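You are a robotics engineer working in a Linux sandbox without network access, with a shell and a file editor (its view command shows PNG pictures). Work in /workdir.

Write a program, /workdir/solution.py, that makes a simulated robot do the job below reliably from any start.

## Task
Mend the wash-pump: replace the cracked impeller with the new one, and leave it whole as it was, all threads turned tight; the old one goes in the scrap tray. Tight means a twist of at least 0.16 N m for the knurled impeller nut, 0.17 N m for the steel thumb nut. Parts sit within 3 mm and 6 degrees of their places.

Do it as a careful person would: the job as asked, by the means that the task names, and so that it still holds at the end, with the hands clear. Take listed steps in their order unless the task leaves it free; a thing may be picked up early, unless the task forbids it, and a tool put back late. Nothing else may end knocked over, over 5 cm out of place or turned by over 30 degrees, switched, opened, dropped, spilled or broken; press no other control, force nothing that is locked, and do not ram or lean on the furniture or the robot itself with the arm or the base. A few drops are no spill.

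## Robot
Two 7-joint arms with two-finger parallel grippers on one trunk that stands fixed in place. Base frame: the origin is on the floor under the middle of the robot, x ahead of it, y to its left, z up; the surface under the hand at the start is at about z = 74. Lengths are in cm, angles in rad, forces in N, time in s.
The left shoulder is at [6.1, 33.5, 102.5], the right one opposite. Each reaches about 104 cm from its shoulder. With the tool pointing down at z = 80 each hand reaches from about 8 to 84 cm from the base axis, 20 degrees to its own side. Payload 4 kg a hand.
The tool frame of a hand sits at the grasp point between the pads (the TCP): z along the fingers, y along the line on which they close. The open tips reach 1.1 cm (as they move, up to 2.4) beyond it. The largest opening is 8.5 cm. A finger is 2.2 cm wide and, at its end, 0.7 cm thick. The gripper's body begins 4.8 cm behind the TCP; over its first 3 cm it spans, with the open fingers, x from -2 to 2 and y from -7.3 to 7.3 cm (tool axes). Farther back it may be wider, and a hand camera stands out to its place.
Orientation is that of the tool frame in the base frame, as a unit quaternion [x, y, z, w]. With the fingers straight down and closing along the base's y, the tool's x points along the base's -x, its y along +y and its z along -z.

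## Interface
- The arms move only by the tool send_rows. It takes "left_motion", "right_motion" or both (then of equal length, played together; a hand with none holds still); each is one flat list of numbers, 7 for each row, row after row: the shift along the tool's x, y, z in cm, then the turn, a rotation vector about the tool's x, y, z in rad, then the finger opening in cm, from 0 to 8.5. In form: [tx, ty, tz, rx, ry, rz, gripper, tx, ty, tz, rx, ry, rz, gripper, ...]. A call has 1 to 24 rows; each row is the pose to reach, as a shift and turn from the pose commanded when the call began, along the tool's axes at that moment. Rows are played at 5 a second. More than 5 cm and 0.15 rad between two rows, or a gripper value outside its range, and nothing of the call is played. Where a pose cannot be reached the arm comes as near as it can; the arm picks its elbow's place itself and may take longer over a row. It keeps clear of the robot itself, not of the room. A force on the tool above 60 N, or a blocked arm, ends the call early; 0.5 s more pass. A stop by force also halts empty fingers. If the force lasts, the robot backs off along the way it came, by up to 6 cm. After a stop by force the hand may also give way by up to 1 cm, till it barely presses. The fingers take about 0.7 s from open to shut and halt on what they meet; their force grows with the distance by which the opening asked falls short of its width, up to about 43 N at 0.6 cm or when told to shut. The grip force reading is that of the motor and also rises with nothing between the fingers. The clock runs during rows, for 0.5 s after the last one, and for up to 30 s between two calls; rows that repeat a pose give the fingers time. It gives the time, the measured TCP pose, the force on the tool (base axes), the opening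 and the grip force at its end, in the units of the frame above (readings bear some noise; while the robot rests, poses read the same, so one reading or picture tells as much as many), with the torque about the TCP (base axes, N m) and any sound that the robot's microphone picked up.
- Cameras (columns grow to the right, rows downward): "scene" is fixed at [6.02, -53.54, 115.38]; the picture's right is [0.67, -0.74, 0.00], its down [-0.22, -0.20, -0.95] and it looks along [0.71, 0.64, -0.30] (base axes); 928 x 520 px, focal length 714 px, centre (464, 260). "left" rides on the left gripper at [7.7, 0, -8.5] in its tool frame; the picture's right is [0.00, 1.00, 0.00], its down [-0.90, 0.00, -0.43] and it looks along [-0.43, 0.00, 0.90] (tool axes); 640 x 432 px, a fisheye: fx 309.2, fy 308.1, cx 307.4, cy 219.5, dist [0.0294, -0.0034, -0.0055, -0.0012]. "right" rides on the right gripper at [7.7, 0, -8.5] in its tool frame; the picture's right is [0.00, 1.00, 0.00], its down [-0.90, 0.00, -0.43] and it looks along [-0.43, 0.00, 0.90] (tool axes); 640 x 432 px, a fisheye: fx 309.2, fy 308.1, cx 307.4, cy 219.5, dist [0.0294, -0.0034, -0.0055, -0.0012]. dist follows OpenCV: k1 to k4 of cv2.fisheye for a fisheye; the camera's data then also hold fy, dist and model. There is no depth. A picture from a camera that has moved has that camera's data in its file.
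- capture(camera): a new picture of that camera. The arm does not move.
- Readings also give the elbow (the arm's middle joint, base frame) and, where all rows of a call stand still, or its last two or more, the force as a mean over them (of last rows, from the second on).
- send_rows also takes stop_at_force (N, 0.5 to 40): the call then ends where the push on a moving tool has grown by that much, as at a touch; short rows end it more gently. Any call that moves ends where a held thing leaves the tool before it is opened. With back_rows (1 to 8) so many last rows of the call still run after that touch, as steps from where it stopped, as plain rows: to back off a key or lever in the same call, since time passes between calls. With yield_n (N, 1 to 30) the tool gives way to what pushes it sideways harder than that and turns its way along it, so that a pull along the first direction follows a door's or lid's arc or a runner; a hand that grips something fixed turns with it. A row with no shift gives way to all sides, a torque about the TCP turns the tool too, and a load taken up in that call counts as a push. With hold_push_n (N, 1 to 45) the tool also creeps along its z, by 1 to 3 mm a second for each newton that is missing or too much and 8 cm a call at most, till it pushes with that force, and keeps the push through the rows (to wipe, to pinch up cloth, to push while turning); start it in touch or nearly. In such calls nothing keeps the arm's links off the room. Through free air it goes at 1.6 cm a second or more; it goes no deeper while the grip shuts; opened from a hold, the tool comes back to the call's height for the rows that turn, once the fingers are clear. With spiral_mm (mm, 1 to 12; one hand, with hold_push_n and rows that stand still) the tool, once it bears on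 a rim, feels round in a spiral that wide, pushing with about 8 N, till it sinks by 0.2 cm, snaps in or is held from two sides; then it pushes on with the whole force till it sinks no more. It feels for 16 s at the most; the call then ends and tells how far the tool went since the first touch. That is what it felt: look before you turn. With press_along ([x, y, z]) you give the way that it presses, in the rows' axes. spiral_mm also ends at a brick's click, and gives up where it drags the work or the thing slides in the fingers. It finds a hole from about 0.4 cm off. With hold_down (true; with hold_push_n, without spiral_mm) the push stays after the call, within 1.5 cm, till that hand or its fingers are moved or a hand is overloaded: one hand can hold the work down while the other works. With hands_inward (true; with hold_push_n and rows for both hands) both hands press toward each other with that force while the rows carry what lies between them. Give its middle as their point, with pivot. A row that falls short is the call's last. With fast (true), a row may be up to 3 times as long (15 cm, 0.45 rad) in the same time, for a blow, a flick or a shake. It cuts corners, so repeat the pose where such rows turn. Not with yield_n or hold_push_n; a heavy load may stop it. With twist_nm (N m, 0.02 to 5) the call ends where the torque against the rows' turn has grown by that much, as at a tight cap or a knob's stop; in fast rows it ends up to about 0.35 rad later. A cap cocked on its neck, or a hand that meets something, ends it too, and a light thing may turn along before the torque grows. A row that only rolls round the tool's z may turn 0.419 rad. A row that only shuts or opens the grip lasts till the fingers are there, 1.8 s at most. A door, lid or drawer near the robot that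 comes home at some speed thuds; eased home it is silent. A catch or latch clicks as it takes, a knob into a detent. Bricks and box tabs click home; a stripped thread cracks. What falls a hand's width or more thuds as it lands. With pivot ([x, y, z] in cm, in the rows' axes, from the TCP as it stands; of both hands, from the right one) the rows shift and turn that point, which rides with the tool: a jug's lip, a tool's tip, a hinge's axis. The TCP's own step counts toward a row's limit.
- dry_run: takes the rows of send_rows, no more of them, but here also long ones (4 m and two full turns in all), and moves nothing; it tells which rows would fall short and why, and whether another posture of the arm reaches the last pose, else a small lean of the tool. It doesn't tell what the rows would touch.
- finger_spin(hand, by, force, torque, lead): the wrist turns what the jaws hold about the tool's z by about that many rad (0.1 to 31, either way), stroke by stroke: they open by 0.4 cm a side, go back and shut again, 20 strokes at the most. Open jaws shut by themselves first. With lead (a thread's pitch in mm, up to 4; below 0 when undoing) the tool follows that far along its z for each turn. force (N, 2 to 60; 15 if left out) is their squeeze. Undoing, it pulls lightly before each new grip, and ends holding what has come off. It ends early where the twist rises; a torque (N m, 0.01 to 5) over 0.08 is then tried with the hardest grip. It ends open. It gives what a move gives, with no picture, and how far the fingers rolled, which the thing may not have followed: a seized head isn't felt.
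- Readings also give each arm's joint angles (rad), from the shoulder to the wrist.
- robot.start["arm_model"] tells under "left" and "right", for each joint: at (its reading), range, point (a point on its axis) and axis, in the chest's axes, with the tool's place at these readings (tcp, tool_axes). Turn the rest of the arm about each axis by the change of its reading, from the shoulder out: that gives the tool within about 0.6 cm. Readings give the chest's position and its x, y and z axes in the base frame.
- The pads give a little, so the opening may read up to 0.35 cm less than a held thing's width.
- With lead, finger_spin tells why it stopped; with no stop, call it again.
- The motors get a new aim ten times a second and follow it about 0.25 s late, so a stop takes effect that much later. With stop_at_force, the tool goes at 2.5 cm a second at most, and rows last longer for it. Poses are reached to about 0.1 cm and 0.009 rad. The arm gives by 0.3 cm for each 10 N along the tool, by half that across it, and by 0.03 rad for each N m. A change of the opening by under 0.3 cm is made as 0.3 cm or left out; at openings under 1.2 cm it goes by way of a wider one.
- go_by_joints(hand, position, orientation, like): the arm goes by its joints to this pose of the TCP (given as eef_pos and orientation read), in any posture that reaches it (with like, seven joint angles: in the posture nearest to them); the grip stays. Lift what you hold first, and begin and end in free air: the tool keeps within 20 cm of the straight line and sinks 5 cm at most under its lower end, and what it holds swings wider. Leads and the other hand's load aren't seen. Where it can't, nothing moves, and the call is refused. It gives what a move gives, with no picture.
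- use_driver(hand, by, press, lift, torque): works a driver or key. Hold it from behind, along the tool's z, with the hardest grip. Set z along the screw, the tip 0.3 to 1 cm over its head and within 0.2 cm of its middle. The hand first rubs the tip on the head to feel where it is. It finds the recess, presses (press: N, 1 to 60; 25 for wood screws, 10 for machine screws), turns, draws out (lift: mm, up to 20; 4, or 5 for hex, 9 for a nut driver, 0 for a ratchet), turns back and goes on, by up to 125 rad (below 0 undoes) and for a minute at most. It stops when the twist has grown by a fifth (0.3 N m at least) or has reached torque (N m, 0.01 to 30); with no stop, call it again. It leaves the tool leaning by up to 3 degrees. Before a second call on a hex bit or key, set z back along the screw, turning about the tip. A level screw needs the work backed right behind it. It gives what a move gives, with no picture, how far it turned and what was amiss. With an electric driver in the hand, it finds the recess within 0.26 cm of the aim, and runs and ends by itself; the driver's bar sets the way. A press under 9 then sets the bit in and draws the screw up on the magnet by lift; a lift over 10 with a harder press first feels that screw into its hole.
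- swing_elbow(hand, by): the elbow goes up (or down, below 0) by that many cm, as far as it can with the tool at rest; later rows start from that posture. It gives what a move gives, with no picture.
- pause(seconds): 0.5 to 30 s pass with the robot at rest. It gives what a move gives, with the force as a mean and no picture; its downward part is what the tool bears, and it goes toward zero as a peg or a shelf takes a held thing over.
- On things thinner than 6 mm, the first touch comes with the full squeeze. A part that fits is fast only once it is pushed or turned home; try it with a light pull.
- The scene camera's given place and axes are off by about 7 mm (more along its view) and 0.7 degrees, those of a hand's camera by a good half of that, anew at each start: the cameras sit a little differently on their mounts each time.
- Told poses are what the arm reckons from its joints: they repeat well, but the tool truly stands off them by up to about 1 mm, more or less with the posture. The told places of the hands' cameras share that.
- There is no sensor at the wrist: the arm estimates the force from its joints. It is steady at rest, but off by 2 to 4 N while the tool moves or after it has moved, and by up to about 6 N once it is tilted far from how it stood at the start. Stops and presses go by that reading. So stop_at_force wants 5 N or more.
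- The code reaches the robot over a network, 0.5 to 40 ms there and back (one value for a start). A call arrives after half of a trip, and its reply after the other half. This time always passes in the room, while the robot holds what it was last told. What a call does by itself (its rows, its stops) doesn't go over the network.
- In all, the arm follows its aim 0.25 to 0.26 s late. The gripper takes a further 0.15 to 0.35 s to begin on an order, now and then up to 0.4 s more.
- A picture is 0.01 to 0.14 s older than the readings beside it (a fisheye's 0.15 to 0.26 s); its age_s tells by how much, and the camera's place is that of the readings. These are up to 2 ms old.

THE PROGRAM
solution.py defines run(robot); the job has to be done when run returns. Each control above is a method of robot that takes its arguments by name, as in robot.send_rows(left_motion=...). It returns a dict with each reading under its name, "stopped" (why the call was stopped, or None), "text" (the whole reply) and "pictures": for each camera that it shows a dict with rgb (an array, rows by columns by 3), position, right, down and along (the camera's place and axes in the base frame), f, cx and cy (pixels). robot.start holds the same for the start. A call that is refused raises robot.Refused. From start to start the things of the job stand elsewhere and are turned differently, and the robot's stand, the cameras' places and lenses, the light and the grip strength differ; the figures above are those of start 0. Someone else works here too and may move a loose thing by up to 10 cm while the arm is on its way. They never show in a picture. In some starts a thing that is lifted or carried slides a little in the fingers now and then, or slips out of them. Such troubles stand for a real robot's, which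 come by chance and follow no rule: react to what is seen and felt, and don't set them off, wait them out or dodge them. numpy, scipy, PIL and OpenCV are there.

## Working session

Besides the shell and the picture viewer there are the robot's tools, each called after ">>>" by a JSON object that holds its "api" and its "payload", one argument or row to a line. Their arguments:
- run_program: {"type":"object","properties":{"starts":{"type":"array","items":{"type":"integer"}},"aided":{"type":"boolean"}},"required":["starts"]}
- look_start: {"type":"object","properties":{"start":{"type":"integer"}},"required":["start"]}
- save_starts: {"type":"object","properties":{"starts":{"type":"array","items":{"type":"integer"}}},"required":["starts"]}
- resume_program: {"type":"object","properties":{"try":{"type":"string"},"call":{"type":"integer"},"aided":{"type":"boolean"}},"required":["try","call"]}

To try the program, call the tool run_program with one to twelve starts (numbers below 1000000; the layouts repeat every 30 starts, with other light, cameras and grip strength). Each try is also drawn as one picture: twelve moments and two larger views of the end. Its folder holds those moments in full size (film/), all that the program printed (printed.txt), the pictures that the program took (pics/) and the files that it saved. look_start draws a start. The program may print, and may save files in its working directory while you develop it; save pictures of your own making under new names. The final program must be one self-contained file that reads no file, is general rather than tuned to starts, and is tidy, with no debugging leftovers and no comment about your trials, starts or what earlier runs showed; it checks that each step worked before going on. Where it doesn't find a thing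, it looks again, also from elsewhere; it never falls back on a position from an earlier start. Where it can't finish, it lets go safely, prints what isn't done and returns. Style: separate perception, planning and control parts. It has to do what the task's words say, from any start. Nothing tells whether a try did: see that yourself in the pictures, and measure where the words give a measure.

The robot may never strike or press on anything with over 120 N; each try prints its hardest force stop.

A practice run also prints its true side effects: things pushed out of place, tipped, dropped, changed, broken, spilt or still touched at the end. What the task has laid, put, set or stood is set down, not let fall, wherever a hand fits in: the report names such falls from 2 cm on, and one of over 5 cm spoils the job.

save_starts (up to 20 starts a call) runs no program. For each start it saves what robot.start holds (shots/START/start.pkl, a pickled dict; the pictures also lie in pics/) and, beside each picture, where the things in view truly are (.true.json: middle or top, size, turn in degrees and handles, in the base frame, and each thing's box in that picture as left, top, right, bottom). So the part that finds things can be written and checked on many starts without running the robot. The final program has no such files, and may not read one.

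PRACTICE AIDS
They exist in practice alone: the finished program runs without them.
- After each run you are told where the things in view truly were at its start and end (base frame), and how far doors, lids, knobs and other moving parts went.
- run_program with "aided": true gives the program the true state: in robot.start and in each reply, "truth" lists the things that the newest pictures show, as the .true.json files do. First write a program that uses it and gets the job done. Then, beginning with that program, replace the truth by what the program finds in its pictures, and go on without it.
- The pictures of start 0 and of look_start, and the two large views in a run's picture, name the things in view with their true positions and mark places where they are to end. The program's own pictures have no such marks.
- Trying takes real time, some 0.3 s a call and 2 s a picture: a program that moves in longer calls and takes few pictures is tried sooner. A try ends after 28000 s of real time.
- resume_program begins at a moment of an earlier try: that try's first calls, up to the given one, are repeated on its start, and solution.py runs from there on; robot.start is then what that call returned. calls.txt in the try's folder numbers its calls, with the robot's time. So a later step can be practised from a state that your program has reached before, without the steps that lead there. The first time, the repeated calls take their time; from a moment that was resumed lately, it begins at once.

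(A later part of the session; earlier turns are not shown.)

View /workdir/my/a.png

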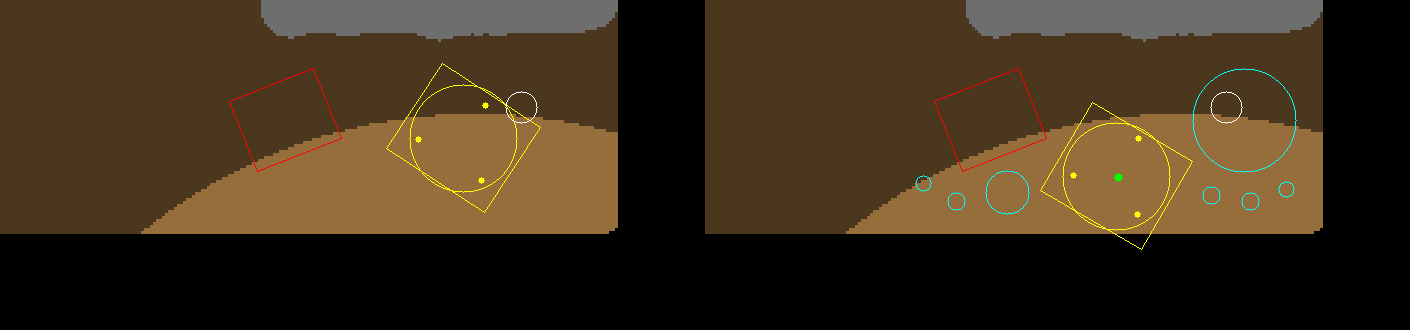

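```bash
cd /workdir; wc -l src/*.py; cat src/p0_head.py src/p1_geom.py src/p2_shapes.py
```

```text
   16 src/p0_head.py
   80 src/p1_geom.py
  197 src/p2_shapes.py
  187 src/p3_vision.py
  173 src/p4_find.py
  321 src/p5_plan.py
  287 src/p6_control.py
  190 src/p7_scout.py
  301 src/p8_job.py
 1752 total
import math
from dataclasses import dataclass
from functools import cached_property, partial
from itertools import chain

import cv2
import numpy as np
from scipy.spatial.transform import Rotation


class Mishap(Exception):
    """Something went wrong that another attempt may mend."""


class Failure(Exception):
    """The job cannot go on."""


# ----------------------------------------------------------------------------
# Geometry (cm, rad; base frame unless said otherwise)
# ----------------------------------------------------------------------------

UP = np.array([0.0, 0.0, 1.0])


def rotation(vector):
    return Rotation.from_rotvec(vector).as_matrix()


def rotation_vector(matrix):
    return Rotation.from_matrix(matrix).as_rotvec()


def heading(angle):
    return np.array([math.cos(angle), math.sin(angle), 0.0])


def bearing(vector):
    return math.atan2(vector[1], vector[0])


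def flat_distance(a, b):
    return math.hypot(a[0] - b[0], a[1] - b[1])


def wrap(angle, period=2 * math.pi):
    return (angle + period / 2) % period - period / 2


def at_height(point, z):
    return np.array([point[0], point[1], z], float)


class Pose:
    """Where a thing's own frame stands."""

    def __init__(self, origin, axes):
        self.origin = np.array(origin, float)
        self.axes = np.array(axes, float)

    @classmethod
    def upright(cls, origin, yaw=0.0):
        return cls(origin, rotation(UP * yaw))

    @property
    def yaw(self):
        return bearing(self.axes[:, 0])

    @property
    def tilt(self):
        return math.acos(min(1.0, self.axes[2, 2]))

    @property
    def level(self):
        return self.tilt < 0.02

    def to_world(self, points):
        return np.asarray(points) @ self.axes.T + self.origin

    def to_own(self, points):
        return (np.asarray(points) - self.origin) @ self.axes

    def carrying(self, inner):
        """The pose in the world of something that has the pose inner in this frame."""
        return Pose(self.to_world(inner.origin), self.axes @ inner.axes)

    def within(self, outer):
        return Pose(outer.to_own(self.origin), outer.axes.T @ self.axes)

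    def nudged(self, step):
        return Pose(self.origin + step[:3], rotation(step[3:]) @ self.axes)


def finger_reach(opening):
    """How far the fingertips stand beyond the TCP."""
    return math.sqrt(5.72 ** 2 - (opening / 2 - 0.57) ** 2) - 3.33


# ----------------------------------------------------------------------------
# What the robot and the parts look like
# ----------------------------------------------------------------------------

TABLE = 74.0
SHOULDER = np.array([6.1, -33.5, 102.5])
CAMERA_PLACE = np.array([7.7, 0.0, -8.5])
CAMERA_AXES = np.array([[0.0, -0.902, -0.431], [1.0, 0.0, 0.0], [0.0, -0.431, 0.902]])
EDGE_STEP = 0.2


class Shape:
    """Edges to look for, and upright solids that hide them, in a thing's own frame."""

    def __init__(self):
        self.points = np.zeros((0, 3))
        self.tangents = np.zeros((0, 3))
        self.radii = np.zeros(0)
        self.depths = np.zeros(0)
        self.solids = np.zeros((0, 5))

    @property
    def size(self):
        return len(self.points)

    def _add(self, points, tangents, radius=0.0, depth=0.0):
        self.points = np.vstack([self.points, points])
        self.tangents = np.vstack([self.tangents, np.broadcast_to(tangents, points.shape)])
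        self.radii = np.concatenate([self.radii, np.full(len(points), radius)])
        self.depths = np.concatenate([self.depths, np.full(len(points), depth)])
        return self

    def circle(self, radius, z, at=(0, 0), depth=0.0, span=(-math.pi, math.pi)):
        """A level rim. Where a wall of that depth under it faces the eye, the wall's foot counts."""
        count = max(12, round(radius * (span[1] - span[0]) / EDGE_STEP))
        angles = span[0] + (np.arange(count) + 0.5) * (span[1] - span[0]) / count
        out = np.stack([np.cos(angles), np.sin(angles), 0 * angles], 1)
        return self._add(out * radius + at_height(at, z), np.cross(UP, out), depth=depth)

    def line(self, start, end, radius=0.0, depth=0.0):
        """A straight edge or, with a radius, one side of a round rod's outline."""
        run = np.subtract(end, start)
        count = max(2, round(np.linalg.norm(run) / EDGE_STEP))
        steps = (np.arange(count)[:, None] + 0.5) / count
        return self._add(start + steps * run, run / np.linalg.norm(run), radius, depth)

    def polygon(self, corners, z, depth=0.0):
        for start, end in zip(corners, corners[1:] + corners[:1]):
            self.line((*start, z), (*end, z), depth=depth)
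        return self

    def rod(self, start, end, radius):
        return self.line(start, end, radius).line(start, end, -radius)

    def solid(self, radius, bottom, top, at=(0, 0)):
        self.solids = np.vstack([self.solids, [at[0], at[1], radius, bottom, top]])
        return self

    def drum(self, radius, bottom, top, at=(0, 0)):
        """An upright cylinder with its top rim and sides."""
        self.circle(radius, top, at).rod(at_height(at, bottom), at_height(at, top), radius)
        return self.solid(radius, bottom, top, at)

    def add(self, other, origin=(0, 0, 0), yaw=0.0, edges=True):
        pose = Pose.upright(origin, yaw)
        if edges:
            self.points = np.vstack([self.points, pose.to_world(other.points)])
            self.tangents = np.vstack([self.tangents, other.tangents @ pose.axes.T])
            self.radii = np.concatenate([self.radii, other.radii])
            self.depths = np.concatenate([self.depths, other.depths])
        for x, y, radius, bottom, top in other.solids:
            self.solid(radius, bottom + origin[2], top + origin[2], pose.to_world([x, y, 0]))
        return self

    def outline(self, eye):
        side = np.cross(self.tangents, self.points - eye)
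        side *= (self.radii / (np.linalg.norm(side, axis=1) + 1e-9))[:, None]
        faces_eye = (np.cross(self.tangents, UP) * (eye - self.points)).sum(1) > 0
        return self.points + side - np.outer(self.depths * faces_eye, UP)

    def hidden(self, points, eye):
        ray = (eye - points)[:, None]
        start = points[:, None, :2] - self.solids[:, :2]
        rise = np.maximum(ray[..., 2], 1e-3)
        enter = np.maximum((self.solids[:, 3] - points[:, 2:]) / rise, 0)
        leave = (self.solids[:, 4] - points[:, 2:]) / rise
        closest = -(start * ray[..., :2]).sum(2) / ((ray[..., :2] ** 2).sum(2) + 1e-9)
        closest = np.minimum(np.maximum(closest, enter), leave)
        miss = np.linalg.norm(start + closest[..., None] * ray[..., :2], axis=2)
        margin = np.minimum(0.08 * closest * rise, 0.15) - 0.04
        return ((leave > enter + 1e-3) & (miss < self.solids[:, 2] + margin)).any(1)

    def seen_from(self, eye):
        points = self.outline(eye)
        visible = ~self.hidden(points, eye)
        return points[visible], self.tangents[visible]


# The pump's own frame lies on the table under its shaft, with x toward the red arrow.
FLANGE_TOP = 7.6
PIN_TOP = 11.9
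PIPE_TOP = 14.8
STUD_ANGLES = np.radians([60, 180, 300])
STUD_CIRCLE = 5.8
PLATE_CORNERS = [(-6.8, -7.8), (6.8, -7.8), (6.8, 7.8), (-6.8, 7.8)]
PUMP_RADIUS = 10.3
TRAY_CORNER = (6.0, 5.0)
TRAY_HEIGHT = 2.8
TRAY_FLOOR = 0.4


def body_shape():
    shape = Shape().circle(7.2, FLANGE_TOP, depth=1.0).solid(7.2, 6.6, FLANGE_TOP).solid(4.5, 0.8, 6.6)
    shape.polygon(PLATE_CORNERS, 0.8, depth=0.3)
    shape.polygon([(4.2, -0.35), (5.38, -0.35), (5.38, -1.02), (6.8, 0), (5.38, 1.02), (5.38, 0.35),
                   (4.2, 0.35)], FLANGE_TOP)
    stud = Shape().drum(0.3, 10.3, PIN_TOP, (STUD_CIRCLE, 0)).solid(0.6, FLANGE_TOP, 9.6, (STUD_CIRCLE, 0))
    for angle in STUD_ANGLES:
        shape.add(stud, yaw=angle)
    return shape.solid(0.4, FLANGE_TOP, PIN_TOP)


def cover_shape():
    shape = Shape().circle(1.8, 5.23).circle(1.43, 5.23).circle(3.35, 0.85, depth=0.7)
    shape.solid(1.8, 0, 5.23).solid(2.6, 0, 2.5).solid(3.1, 0, 1.5).rod((3.5, 0, 1.19), (6.0, 0, 1.19), 0.88)
    for x in (3.4, 4.2, 5.0, 5.8, 6.3):
        shape.solid(0.65, 0.8, 1.6, (x, 0))
    lug = Shape().circle(1.09, 0.6, (STUD_CIRCLE, 0), 0.6, (-2.2, 2.2))
    lug.line((3.5, -0.78, 0.6), (4.9, -0.78, 0.6), depth=0.6).line((4.9, 0.78, 0.6), (3.5, 0.78, 0.6), depth=0.6)
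    lug.solid(0.75, 0, 0.6, (3.4, 0)).solid(0.75, 0, 0.6, (4.3, 0)).solid(1.05, 0, 0.6, (STUD_CIRCLE, 0))
    for angle in STUD_ANGLES:
        shape.add(lug, yaw=angle)
    return shape


def washer_shape(radius, bore, height, depth=0.0):
    return Shape().circle(radius, height, depth=depth).circle(bore, height).solid(radius, 0, height)


def impeller_shape():
    return Shape().circle(2.19, 0.4, depth=0.4).add(washer_shape(0.9, 0.45, 1.8))


def tray_shape():
    shape = Shape().polygon([(-6, -5), (6, -5), (6, 5), (-6, 5)], TRAY_HEIGHT, depth=TRAY_HEIGHT)
    return shape.polygon([(-5.7, -4.7), (5.7, -4.7), (5.7, 4.7), (-5.7, 4.7)], TRAY_HEIGHT)


@dataclass(frozen=True)
class Kind:
    """What is known of a sort of part. Heights count from its foot."""

    name: str
    shape: Shape
    radius: float                   # of its footprint
    height: float
    width: float                    # where the fingers take it
    grip: float                     # height of the TCP when they do
    gap: float                      # finger opening that slips over it
    squeeze: float = 0.62           # by how much the opening asked falls short of its width
    bite: float = 0.0               # how far the tips of leaning fingers reach past its axis
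    ways: int = 24                  # from how many sides the fingers fit round it on the pump
    marks: Shape = None             # its round features, if it is not round as a whole
    pitch: float = 0.0              # of its thread
    tight: float = 0.0              # twist that counts as tight, N m


THREAD_TURNS = 6.0
PIPE_MOUTH = Shape().circle(1.8, 5.23).circle(1.43, 5.23)
THUMB_NUT = Kind("steel thumb nut", washer_shape(1.245, 0.31, 1.4), 1.25, 1.4, 2.49, 2.8, 3.25,
                 pitch=0.1, tight=0.17)
COVER = Kind("cover", cover_shape(), 7.0, 5.2, 3.6, 5.7, 5.2, squeeze=1.1, marks=PIPE_MOUTH)
RING = Kind("diffuser ring", washer_shape(3.0, 1.43, 2.0), 3.0, 2.0, 6.0, 2.45, 7.2, ways=6)
IMPELLER_NUT = Kind("knurled impeller nut", washer_shape(1.2, 0.44, 1.3, depth=1.3), 1.2, 1.3, 2.38, 2.55, 3.35,
                    pitch=0.125, tight=0.16)
COLLAR = Kind("thrust collar", washer_shape(1.08, 0.48, 0.8), 1.1, 0.8, 2.16, 2.5, 3.3)
IMPELLER = Kind("impeller", impeller_shape(), 2.2, 1.8, 1.8, 3.6, 2.9, squeeze=1.0)
PUMP = Kind("pump", body_shape(), PUMP_RADIUS, PIPE_TOP, 3.6, 15.3, 5.4, squeeze=2.0, bite=1.3)


class Part:
    """One part, with its seat in the pump's frame and where it is now."""

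    def __init__(self, kind, seat, fitted=True, name=None):
        self.kind = kind
        self.name = name or kind.name
        self.seat = np.array(seat, float)
        self.fitted = fitted
        self.turns = 0.0            # how far a nut is undone
        self.pose = None            # where it was last known to stand, when it is off the pump

    @property
    def place(self):
        """Where its foot is in the pump's frame while it is on the pump."""
        return self.seat + UP * self.kind.pitch * np.clip(self.turns, 0.0, THREAD_TURNS)
```

```bash
cd /workdir; cat src/p5_plan.py
```

```text
# ----------------------------------------------------------------------------
# Planning: reach, clearance, and where things are put down
# ----------------------------------------------------------------------------

WRIST_BACK = 31.0           # from the TCP to the wrist
ARM_LENGTH = 72.5           # from the shoulder to the wrist, not quite stretched
PUMP_REACH = 62.5           # the pump's shaft stands no farther from the shoulder while it is worked on
PART_REACH = 70.5
ROLL_RANGE = 2.7            # to either side of the middle yaw
FINGERTIP = 2.33
HAND_RADIUS = 11.5
HOVER = 4.6                 # the hand looks at a part from this far above its grasp point
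WIDE_OPEN = 8.5


class Stance:
    """The tool's orientation: straight down, rolled to yaw, then leant by a level rotation vector."""

    def __init__(self, yaw, lean=(0.0, 0.0, 0.0)):
        self.yaw = yaw
        self.lean = np.array(lean, float)

    @property
    def axes(self):
        return rotation(self.lean) @ rotation(UP * self.yaw) @ np.diag([-1.0, 1.0, -1.0])

    @property
    def slant(self):
        return float(np.linalg.norm(self.lean))

    def turned(self, angle):
        return Stance(self.yaw + angle, rotation(UP * angle) @ self.lean)

    def toward(self, other, share):
        return Stance(self.yaw + (other.yaw - self.yaw) * share, self.lean + (other.lean - self.lean) * share)

    def reaches(self, point):
        return np.linalg.norm(point - WRIST_BACK * self.axes[:, 2] - SHOULDER) <= ARM_LENGTH

    def reaching(self, point):
        """This stance, leant outward as far as it takes to reach the point."""
        stance = self
        for slant in np.arange(0.0, 1.2, 0.02):
            if stance.reaches(point):
                break
            stance = Stance(self.yaw, np.cross(outward(point), UP) * slant)
        return stance


def outward(point):
    return heading(bearing(point - SHOULDER))


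def middle_yaw(point):
    """The tool's yaw at this point when the wrist's roll joint is in the middle of its range."""
    return bearing(point - SHOULDER) - 2.95


def usable_yaw(yaw, point):
    return middle_yaw(point) + wrap(yaw - middle_yaw(point))


def stroke_start(point, way):
    """The stance from which the wrist turns a nut farthest; way is 1 to tighten, -1 to undo."""
    return Stance(middle_yaw(point) + way * ROLL_RANGE)


def drawn_in(point, good):
    """The point, moved level toward the shoulder till good(point) holds."""
    places = (point - outward(point) * distance for distance in np.arange(0.0, 30.0, 0.5))
    return next(filter(good, places), point)


def hand_spheres(opening):
    """The hand as points (tool frame) with the radius that each keeps clear above itself."""
    half = [(0.0, opening / 2 + 0.4, finger_reach(opening), 1.2), (0.0, opening / 2 + 1.6, -1.5, 1.6),
            (0.0, 5.2, -4.0, 2.2)]
    return np.array(half + [(x, -y, z, r) for x, y, z, r in half] + [(0, 0, -4.8, 4.2), (7.7, 0, -6.0, 3.5)])


def clearance(tcp, stance, opening, obstacles):
    """The least level gap between the hand and the obstacles (x, y, radius, top) that rise to it."""
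    spheres = hand_spheres(opening)
    places = Pose(tcp, stance.axes).to_world(spheres[:, :3])
    gaps = np.linalg.norm(places[:, None, :2] - obstacles[:, :2], axis=2) - spheres[:, 3:] - obstacles[:, 2]
    lowest = places[:, 2:] - spheres[:, 3:] * math.sin(stance.slant)
    return np.where(lowest < obstacles[:, 3] + 0.4, gaps, 99.0).min()


def grasp_point(part_pose, kind, stance):
    """Where the TCP goes to take the part."""
    ahead = FINGERTIP - kind.bite
    height = kind.grip - ahead + (1.1 - kind.bite) * math.sin(stance.slant)
    return part_pose.to_world(UP * height) - ahead * stance.axes[:, 2]


class Bench:
    """What stands where."""

    def __init__(self):
        self.thumb_nuts = [Part(THUMB_NUT, STUD_CIRCLE * heading(angle) + UP * 10.2, name=f"thumb nut {number}")
                           for number, angle in enumerate(STUD_ANGLES, 1)]
        self.cover = Part(COVER, UP * 9.6)
        self.ring = Part(RING, UP * 7.6)
        self.impeller_nut = Part(IMPELLER_NUT, UP * 10.5)
        self.collar = Part(COLLAR, UP * 9.7)
        self.old_impeller = Part(IMPELLER, UP * 7.9, name="cracked impeller")
        self.new_impeller = Part(IMPELLER, UP * 7.9, fitted=False, name="new impeller")
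        self.kept = [*self.thumb_nuts, self.cover, self.ring, self.impeller_nut, self.collar]
        self.parts = [*self.kept, self.old_impeller, self.new_impeller]
        self.pump = None
        self.tray = None
        self.table = None
        self.berths = {}            # the places kept free for the parts that come off
        self.spoilt = []            # (place, radius) where a part could not be put down

    @property
    def closed(self):
        return self.cover.fitted and all(nut.fitted and nut.turns <= 0 for nut in self.thumb_nuts)

    def pump_shape(self):
        """The pump as it is now. Parts that have play on it only hide things."""
        shape = body_shape()
        for part in self.parts:
            if part.fitted:
                firm = (part.kind.pitch > 0 and part.turns <= 0) or (part is self.cover and self.closed)
                shape.add(part.kind.shape, part.place, edges=firm)
        return shape

    def seat_of(self, part):
        return self.pump.carrying(Pose.upright(part.place))

    def loose(self, but=None):
        return [part for part in self.parts if part.pose is not None and part is not but]

    def obstacles(self, but=None, pump=True, tray=True, clutter=True):
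        """Upright cylinders (x, y, radius, top) round all that stands on the table."""
        things = []
        for part in self.loose(but):
            x, y, z = part.pose.origin
            things += [(x, y, part.kind.radius, z + min(part.kind.height, 2.1)),
                       (x, y, min(part.kind.radius, 3.0), z + part.kind.height)]
        if tray and self.tray is not None:
            things += [(*self.tray.to_world([x, y, 0])[:2], 3.3, TABLE + TRAY_HEIGHT)
                       for x in (-3.4, 0, 3.4) for y in (-2.4, 2.4)]
        if pump and self.pump is not None:
            drums = [(0.83 * x, 0.85 * y, 1.7, 0.8) for x, y in PLATE_CORNERS]
            drums += [(0, 0, 8.2, 0.8), (0, 0, 7.2, PIN_TOP), (0, 0, 3.0, PIPE_TOP if self.cover.fitted else 0)]
            for x, y, radius, top in drums:
                place = self.pump.to_world([x, y, top])
                things.append((place[0], place[1], radius, place[2]))
        if clutter and self.table is not None:
            things += [(x, y, 1.0, TABLE + 27) for x, y, _ in self.table.clutter]
        return np.array(things + [(0, 0, 0, TABLE)])

    def highest_along(self, start, end, radius, pump=True):
        """The top of the tallest thing that comes within radius of the way."""
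        things = self.obstacles(pump=pump, clutter=False)
        way = np.linspace(start[:2], end[:2], 30)
        gaps = np.linalg.norm(way[:, None] - things[:, :2], axis=2).min(0) - things[:, 2]
        return max([TABLE, *things[gaps < radius, 3]])

    def room_to_turn(self, point):
        return self.table is None or point[2] > TABLE + 27 or self.table.to_clutter[cell_of(point)] > HAND_RADIUS

    def could_stand(self, part, view, place):
        """Whether the view could show the part on the table at this place."""
        if self.table.to_edge[cell_of(place)] == 0 or self.table.to_clutter[cell_of(place)] == 0:
            return False
        if any(flat_distance(place, other.pose.origin) < min(other.kind.radius, 3.3) + 0.5
               for other in self.loose(part)):
            return False
        top = self.pump.to_own(place + UP * part.kind.height)
        return not self.pump_shape().hidden(top[None], self.pump.to_own(view.camera().origin))[0]

    def choose_stance(self, part, pose, near):
        """How to take the part at pose or put it there: with room round the hand, at a yaw close to near."""
        kind = part.kind
        things = self.obstacles(but=part, pump=not part.fitted)
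        radial = bearing(pose.origin - SHOULDER)

        def merit(stance):
            room = clearance(grasp_point(pose, kind, stance), stance, kind.gap, things)
            on_pump = stance.yaw + self.pump.yaw - pose.yaw
            strain = max(abs(stance.yaw - middle_yaw(pose.origin)),
                         abs(wrap(on_pump - middle_yaw(self.pump.origin)))) - 2.5
            askew = stance.slant * abs(math.sin(stance.yaw - radial))
            return min(room, 1.5) - 5 * max(strain, 0) - 30 * askew - 0.1 * abs(stance.yaw - near)

        yaws = [usable_yaw(pose.yaw + 2 * math.pi * way / kind.ways, pose.origin) for way in range(kind.ways)]
        return max((Stance(yaw).reaching(pose.to_world(UP * (kind.grip + HOVER))) for yaw in yaws), key=merit)

    def fitting_stance(self, part, load, stance):
        """How to hold a part over its seat, if it has the pose load at this stance: turned as it was at first."""
        seat = self.seat_of(part)
        if part.kind.pitch:
            return stroke_start(seat.origin, 1)
        if stance.slant < 0.02:
            stance = Stance(stance.yaw)
        if part.kind is IMPELLER:
            yaw = np.clip(stance.yaw, middle_yaw(seat.origin) - 2.4, middle_yaw(seat.origin) + 2.4)
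        else:
            yaw = usable_yaw(stance.yaw + seat.yaw - load.yaw, seat.origin)
        return stance.turned(yaw - stance.yaw)

    def pump_stance(self, place):
        """How to take the pump by its inlet pipe: the farther out it is carried, the more the tool leans outward.

        That brings the arm's own weight nearer to the shoulder, which could not bear both otherwise.
        """
        ends = (self.pump.origin, place)
        farthest = max(ends, key=lambda end: flat_distance(end, SHOULDER))
        slant = np.interp(flat_distance(farthest, SHOULDER), (58.0, 69.0), (0.4, 0.9))
        return Stance(usable_yaw(bearing(farthest - SHOULDER) + math.pi, farthest),
                      np.cross(outward(farthest), UP) * slant)

    def scrap_stance(self, grip, near):
        """Where in the tray the held impeller is put, and with what stance."""
        toward_arm = self.tray.to_own(self.tray.origin - 2.0 * outward(self.tray.origin))
        spot = self.tray.to_world([*toward_arm[:2], TRAY_FLOOR])
        above = spot + UP * (IMPELLER.grip + HOVER)
        if not Stance(0.0).reaches(above):
            return spot, Stance(usable_yaw(bearing(spot - SHOULDER) + math.pi, spot)).reaching(above)
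        yaws = middle_yaw(spot) + np.linspace(-2.4, 2.4, 17)
        things = self.obstacles(tray=False)

        def merit(stance):
            room = clearance(spot - stance.axes @ grip.origin, stance, IMPELLER.gap, things)
            return min(room, 1.5) - 0.1 * abs(stance.yaw - near)

        return spot, max(map(Stance, yaws), key=merit)

    def in_tray(self, point):
        return (abs(self.tray.to_own(point)[:2]) < TRAY_CORNER).all()

    def choose_berth(self, part, pump, berths, keep_off=()):
        """The free place nearest to the pump where the hand can put the part down and take it again."""
        radius = part.kind.radius
        from_pump = np.linalg.norm(GRID - pump.origin, axis=2)
        fits = (self.table.to_edge > min(radius + 2.0, 6.0)) & (self.table.to_clutter > max(radius + 2.0, 7.0))
        fits &= cells_near(SHOULDER, PART_REACH) & (from_pump > max(12.5, radius + 8.5))
        fits &= distance_to_box(pump, PLATE_CORNERS[2]) > radius + 1.5
        fits &= distance_to_box(self.tray, TRAY_CORNER) > max(radius + 1.5, 4.0)
        for other in self.parts:
            place = berths.get(other) if other.pose is None else other.pose.origin
            if other is not part and place is not None:
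                fits &= ~cells_near(place, radius + other.kind.radius + 2.5)
        for place, distance in keep_off:
            fits &= ~cells_near(place, distance)
        if not fits.any():
            return None
        cost = from_pump - np.minimum(self.table.to_edge, radius + 4.0)
        return GRID[fits][np.argmin(cost[fits])]

    def berth_for(self, part):
        for berths in (self.berths, {}):
            place = self.choose_berth(part, self.pump, berths, self.spoilt)
            if place is not None:
                return place
        raise Failure(f"there is no room for the {part.name}")

    def lay_out(self, pump):
        """A berth for each part that comes off, or None if they do not all find one."""
        berths = {}
        for part in sorted(self.kept, key=lambda part: -part.kind.radius):
            berths[part] = self.choose_berth(part, pump, berths)
            if berths[part] is None:
                return None
        return berths

    def pump_places(self, reach, slack):
        """The cells within reach where the pump can stand."""
        fits = cells_near(SHOULDER, reach) & (self.table.to_edge > 8.0 - slack)
        for corner in PLATE_CORNERS:
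            sideways = self.pump.axes @ [*corner, 0] * [0, 1, 0]
            fits &= self.table.to_edge[cell_of(GRID + sideways)] > 0.9 - slack
        fits &= self.table.to_clutter > 14.0 - slack
        fits &= distance_to_box(self.tray, TRAY_CORNER) > PUMP_RADIUS + 1.0 - slack
        if self.new_impeller.pose is not None:
            around = Pose.upright(self.new_impeller.pose.origin, self.pump.yaw)
            fits &= ~cells_near(around.origin, 13.2 - slack) & (distance_to_box(around, PLATE_CORNERS[2]) > 4.5 - slack)
        if not self.pump.level:
            raised_side = self.pump.origin - 5.5 * heading(bearing(self.pump.axes[:, 2]))
            fits &= ~cells_near(raised_side, 15.0 - slack)
        return fits

    def nearest_first(self, cells):
        return sorted(GRID[::2, ::3][cells[::2, ::3]], key=lambda place: flat_distance(place, self.pump.origin))

    def pump_stands_well(self):
        return (self.pump.level and self.pump_places(PUMP_REACH + 1.2, 1.5)[cell_of(self.pump.origin)]
                and self.lay_out(self.pump) is not None)

    def choose_work_place(self):
        """The nearest place for the pump that leaves room for all its parts, if possible with some to spare."""
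        for slack, shifts in ((0.0, (0.0, -1.5, 1.5)), (0.8, (0.0, -1.0, 1.0)), (0.8, (0.0,))):
            for place in self.nearest_first(self.pump_places(PUMP_REACH + slack / 2, slack)):
                if all(self.lay_out(Pose.upright(place + [0, shift, 0], self.pump.yaw)) for shift in shifts):
                    return place
        return None

    def choose_side_place(self):
        """Any place for the pump that frees what it stands on."""
        for slack in (0.0, 1.0, 2.0, 3.0):
            places = self.nearest_first(self.pump_places(PART_REACH, slack))
            if places:
                return places[0]
        return None

    def choose_spare_berth(self):
        """A place for the new impeller from where it leaves the pump a work place."""
        spare, pose = self.new_impeller, self.new_impeller.pose
        spare.pose = None
        place, berth = self.choose_work_place(), None
        if place is not None:
            pump = Pose.upright(place, self.pump.yaw)
            berth = self.choose_berth(spare, pump, self.lay_out(pump), [(place, 15.0), (self.pump.origin, 13.0)])
        spare.pose = pose
        return berth
```

```bash
cd /workdir; cat src/p6_control.py
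```

```text
# ----------------------------------------------------------------------------
# Control: moving an arm, and handling a part with it
# ----------------------------------------------------------------------------

HARD_SQUEEZE = 1.2


class Arm:
    """Moves one hand and reads its senses."""

    ROWS = 20
    ROW_TURN = 0.14
    ROW_ROLL = 0.415

    def __init__(self, robot, side):
        self.robot = robot
        self.side = side
        self.reading = robot.start
        self.asked_opening = WIDE_OPEN
        self.mount = Mount()

    def _read(self, name):
        return self.reading[f"{self.side}_{name}"]

    @property
    def position(self):
        return np.array(self._read("eef_pos"), float)

    @property
    def pose(self):
        return Pose(self.position, Rotation.from_quat(self._read("orientation")).as_matrix())

    @property
    def stance(self):
        """The yaw counts whole turns, which the wrist's roll joint tells."""
        axes = self.pose.axes
        lean = np.cross(-UP, axes[:, 2])
        lean *= math.acos(min(1.0, -axes[2, 2])) / max(np.linalg.norm(lean), 1e-9)
        twist, bend, roll = self._read("joint angles")[4:]
        roughly = roll + twist * math.cos(bend) - 2.7
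        return Stance(roughly + wrap(bearing(-rotation(-lean) @ axes[:, 0]) - roughly), lean)

    @property
    def opening(self):
        return self._read("opening")

    @property
    def weight(self):
        """The downward force on the tool."""
        return -self._read("wrist_force")[2]

    @property
    def twist(self):
        """The torque on the tool about the vertical."""
        return self._read("moment")[2]

    def _play(self, steps, opening=None, touch=None):
        """Plays (shift, turn) steps in the tool's axes. Tells whether a touch of that force ended them."""
        if opening is not None:
            self.asked_opening = opening
        rows = [float(value) for shift, turn in steps for value in (*shift, *turn, self.asked_opening)]
        options = {"stop_at_force": touch} if touch else {}
        self.reading = self.robot.send_rows(**{f"{self.side}_motion": rows}, **options)
        if self.reading["stopped"] and not touch:
            raise Mishap(self.reading["stopped"])
        return bool(self.reading["stopped"])

    def move(self, point, stance, opening=None, step=4.0):
        """Goes straight to a pose through free air."""
        for _ in range(6):
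            here, first = self.pose, self.stance
            turn = abs(stance.yaw - first.yaw) + np.linalg.norm(stance.lean - first.lean)
            count = math.ceil(max(np.linalg.norm(point - here.origin) / step, turn / self.ROW_TURN, 1))
            way = [Pose(here.origin + (point - here.origin) * share, first.toward(stance, share).axes).within(here)
                   for share in np.arange(1, min(count, self.ROWS) + 1) / count]
            self._play([(pose.origin, rotation_vector(pose.axes)) for pose in way], opening)
            if count <= self.ROWS:
                return

    def settle(self, point, stance, opening=None, within=0.06):
        """Goes to a pose and corrects what is left over."""
        for _ in range(4):
            there = np.linalg.norm(point - self.position) < within and abs(stance.yaw - self.stance.yaw) < within / 4
            if there and opening in (None, self.asked_opening):
                return
            self.move(point, stance, opening)
        if np.linalg.norm(point - self.position) > within + 0.2:
            raise Mishap("the arm does not get there")

    def shift(self, vector, step=2.0, touch=None):
        """Shifts the hand from where it was last sent. Tells whether it touched something on the way."""
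        count = math.ceil(max(np.linalg.norm(vector) / step, 1))
        for done in range(0, count, self.ROWS):
            stride = vector @ self.pose.axes / count
            if self._play([(stride * (row + 1), np.zeros(3)) for row in range(min(count - done, self.ROWS))],
                          touch=touch):
                return True
        return False

    def grip(self, opening):
        self._play([(np.zeros(3), np.zeros(3))], opening)

    def roll(self, angle, press=0.0):
        """Turns the hand clockwise about its own axis, after a small advance. Returns how far it turned."""
        before = self.stance.yaw
        count = math.ceil(max(abs(angle) / self.ROW_ROLL, 1))
        self._play([(UP * press, UP * angle * row / count) for row in range(0 if press else 1, count + 1)])
        return before - self.stance.yaw

    def swing_elbow(self, by):
        self.reading = self.robot.swing_elbow(hand=self.side, by=by)

    def unwind(self, point, roll):
        """Goes by its joints to a point high up, with the elbow on top and the wrist rolled from its middle."""
        self.move(at_height(self.position, point[2]), self.stance)
        orientation = Rotation.from_matrix(Stance(middle_yaw(point) + roll).axes).as_quat()
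        self.reading = self.robot.go_by_joints(
            hand=self.side, position=point.tolist(), orientation=orientation.tolist(),
            like=[bearing(point - SHOULDER), 0.3, 0.0, 1.4, 0.0, 1.45, roll])

    def look(self):
        self.reading = self.robot.pause(seconds=0.5)
        return View(self.robot.capture(camera=self.side)["pictures"][self.side], self.opening, self.mount)


class Hand:
    """The working arm among the things on the bench, and what it holds."""

    TOUCH = 6.0

    def __init__(self, arm, bench):
        self.arm = arm
        self.bench = bench
        self.part = None
        self.grip = None            # the held part's pose in the tool's frame
        self.free_height = None     # of the TCP just before the fingers closed

    @property
    def load(self):
        """The held part's pose."""
        return self.arm.pose.carrying(self.grip)

    @property
    def holding(self):
        return self.part is not None and -0.38 < self.arm.opening - self.part.kind.width < 0.25

    def check_hold(self):
        if self.part is not None and not self.holding:
            raise Mishap("it is not in the fingers")

    def travel(self, point, stance, opening=None):
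        """Goes to a pose over the top of whatever stands on the way, and turns only where there is room."""
        arm, bench = self.arm, self.bench
        if flat_distance(arm.position, point) > 1.0 or abs(stance.yaw - arm.stance.yaw) > 0.1:
            hang = self.part.kind.grip if self.part else FINGERTIP
            level = bench.highest_along(arm.position, point, HAND_RADIUS) + hang + 1.5
            start, end = (at_height(place, max(level, place[2])) for place in (arm.position, point))
            first = arm.stance
            for place in (start, drawn_in(start, bench.room_to_turn)):
                if np.linalg.norm(place - arm.position) > 0.4:
                    arm.move(drawn_in(place, first.reaches), first)
            arm.move(drawn_in(drawn_in(end, bench.room_to_turn), stance.reaches), stance, opening)
            if flat_distance(drawn_in(end, stance.reaches), arm.position) > 1.0:
                arm.move(drawn_in(end, stance.reaches), stance)
        arm.settle(point, stance, opening, within=0.3)
        self.check_hold()

    def bring(self, foot, stance):
        """Carries the held part till its foot is at this point."""
        point = foot - stance.axes @ self.grip.origin
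        self.travel(point, stance)
        self.arm.settle(point, stance)

    def descend_on(self, part, pose, stance):
        """From above, slips the open fingers over the part."""
        point = grasp_point(pose, part.kind, stance)
        self.arm.settle(at_height(point, self.arm.position[2]), stance, part.kind.gap)
        if self.arm.shift(point - self.arm.position, step=0.4, touch=10.0):
            raise Mishap("the fingers met something on their way down")
        self.arm.settle(point, stance)

    def close_on(self, part, pose, squeeze=None):
        self.free_height = self.arm.position[2]
        self.part, self.grip = part, pose.within(self.arm.pose)
        self.grip.origin[1] = 0.0
        self.arm.grip(part.kind.width - (squeeze or part.kind.squeeze))
        self.check_hold()

    def let_go(self):
        gap = self.part.kind.gap if self.part else self.arm.asked_opening
        self.part = None
        self.arm.grip(gap)

    def back_off(self):
        self.let_go()
        self.arm.move(drawn_in(self.arm.position + UP * HOVER, self.arm.stance.reaches), self.arm.stance)

    def lift(self, height):
        """Draws the held part straight up. If it sticks, it is lowered again."""
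        start = self.arm.position
        stuck = self.arm.shift(UP * height, step=0.3, touch=14.0)
        self.check_hold()
        if stuck:
            self.arm.shift(at_height(self.arm.position, start[2]) - self.arm.position, step=0.2, touch=self.TOUCH)
            raise Mishap("it sticks")

    def heave(self, height):
        """Raises the heavy thing in the fingers till its foot is at that height."""
        for _ in range(4):
            self.arm.shift(UP * min(height - self.load.origin[2] + 0.3, 2.0), step=0.35)
            self.check_hold()
            if self.load.origin[2] > height - 0.2:
                return
        raise Mishap("it does not come up")

    def unburden(self):
        """Lowers the heavy thing in the fingers till the table bears it."""
        if self.arm.weight > 9.0:
            self.arm.shift(-UP * max(self.load.origin[2] - TABLE - 0.3, 0.3), step=0.3, touch=20.0)
        for _ in range(10):
            if self.arm.weight < 9.0:
                return
            self.arm.shift(-UP * 0.35)

    def lower_onto(self, height):
        """Lowers the held part till it touches. Returns how far above that height its lowest point stays."""
        kind = self.part.kind

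        def gap():
            return self.load.origin[2] - kind.radius * math.sin(self.load.tilt) - height

        for _ in range(2):
            self.arm.shift(-UP * max(gap() + 0.55, 0.3), step=0.2, touch=self.TOUCH)
            self.check_hold()
            if gap() < 0.2:
                break
        return gap()

    def turn_nut(self, way):
        """One stroke of the wrist with the nut in the fingers. Tells whether the hand kept to the nut's axis."""
        nut = self.part
        axis = self.bench.seat_of(nut).origin
        angle = self.arm.stance.yaw - stroke_start(axis, -way).yaw
        nut.turns -= self.arm.roll(angle, press=0.1 if way > 0 else 0.0) / (2 * math.pi)
        self.check_hold()
        return flat_distance(self.arm.position, axis) < 0.22

    def wind_back(self, nut, way):
        """With open fingers round the nut, gets ready for the next stroke."""
        seat = self.bench.seat_of(nut)
        stance = stroke_start(seat.origin, way)
        self.arm.roll(self.arm.stance.yaw - stance.yaw)
        self.arm.settle(grasp_point(seat, nut.kind, stance), stance)

    def pulls_free(self):
        """Whether the held nut follows a light pull."""
        self.arm.shift(UP * 0.38)
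        if self.arm.position[2] > self.free_height + 0.23:
            return True
        self.arm.shift(-UP * 0.38)
        return False

    def feel_twist(self):
        """Turns clockwise in small steps. Returns the torque after each, and whether it pried the jaws wider."""
        twists, openings = [], [self.arm.opening]
        for _ in range(13):
            self.arm.roll(0.1)
            twists.append(self.arm.twist)
            openings.append(self.arm.opening)
        return np.array(twists), np.diff(openings) > 0.01

    def measure_twist(self, nut):
        """Turns a seated nut till the pads slip on it. Returns the twist it bears while they climb its knurls."""
        seat = self.bench.seat_of(nut)
        stance = Stance(middle_yaw(seat.origin) + 0.6)
        readings = []
        for gripping in (False, True):
            self.arm.roll(self.arm.stance.yaw - stance.yaw)
            self.arm.settle(grasp_point(seat, nut.kind, stance), stance)
            if gripping:
                self.close_on(nut, seat, HARD_SQUEEZE)
            readings.append(self.feel_twist())
        self.let_go()
        (idle, _), (twists, climbing) = readings
        return np.mean(twists[climbing] if climbing.sum() > 2 else twists) - idle[1:].mean()
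```

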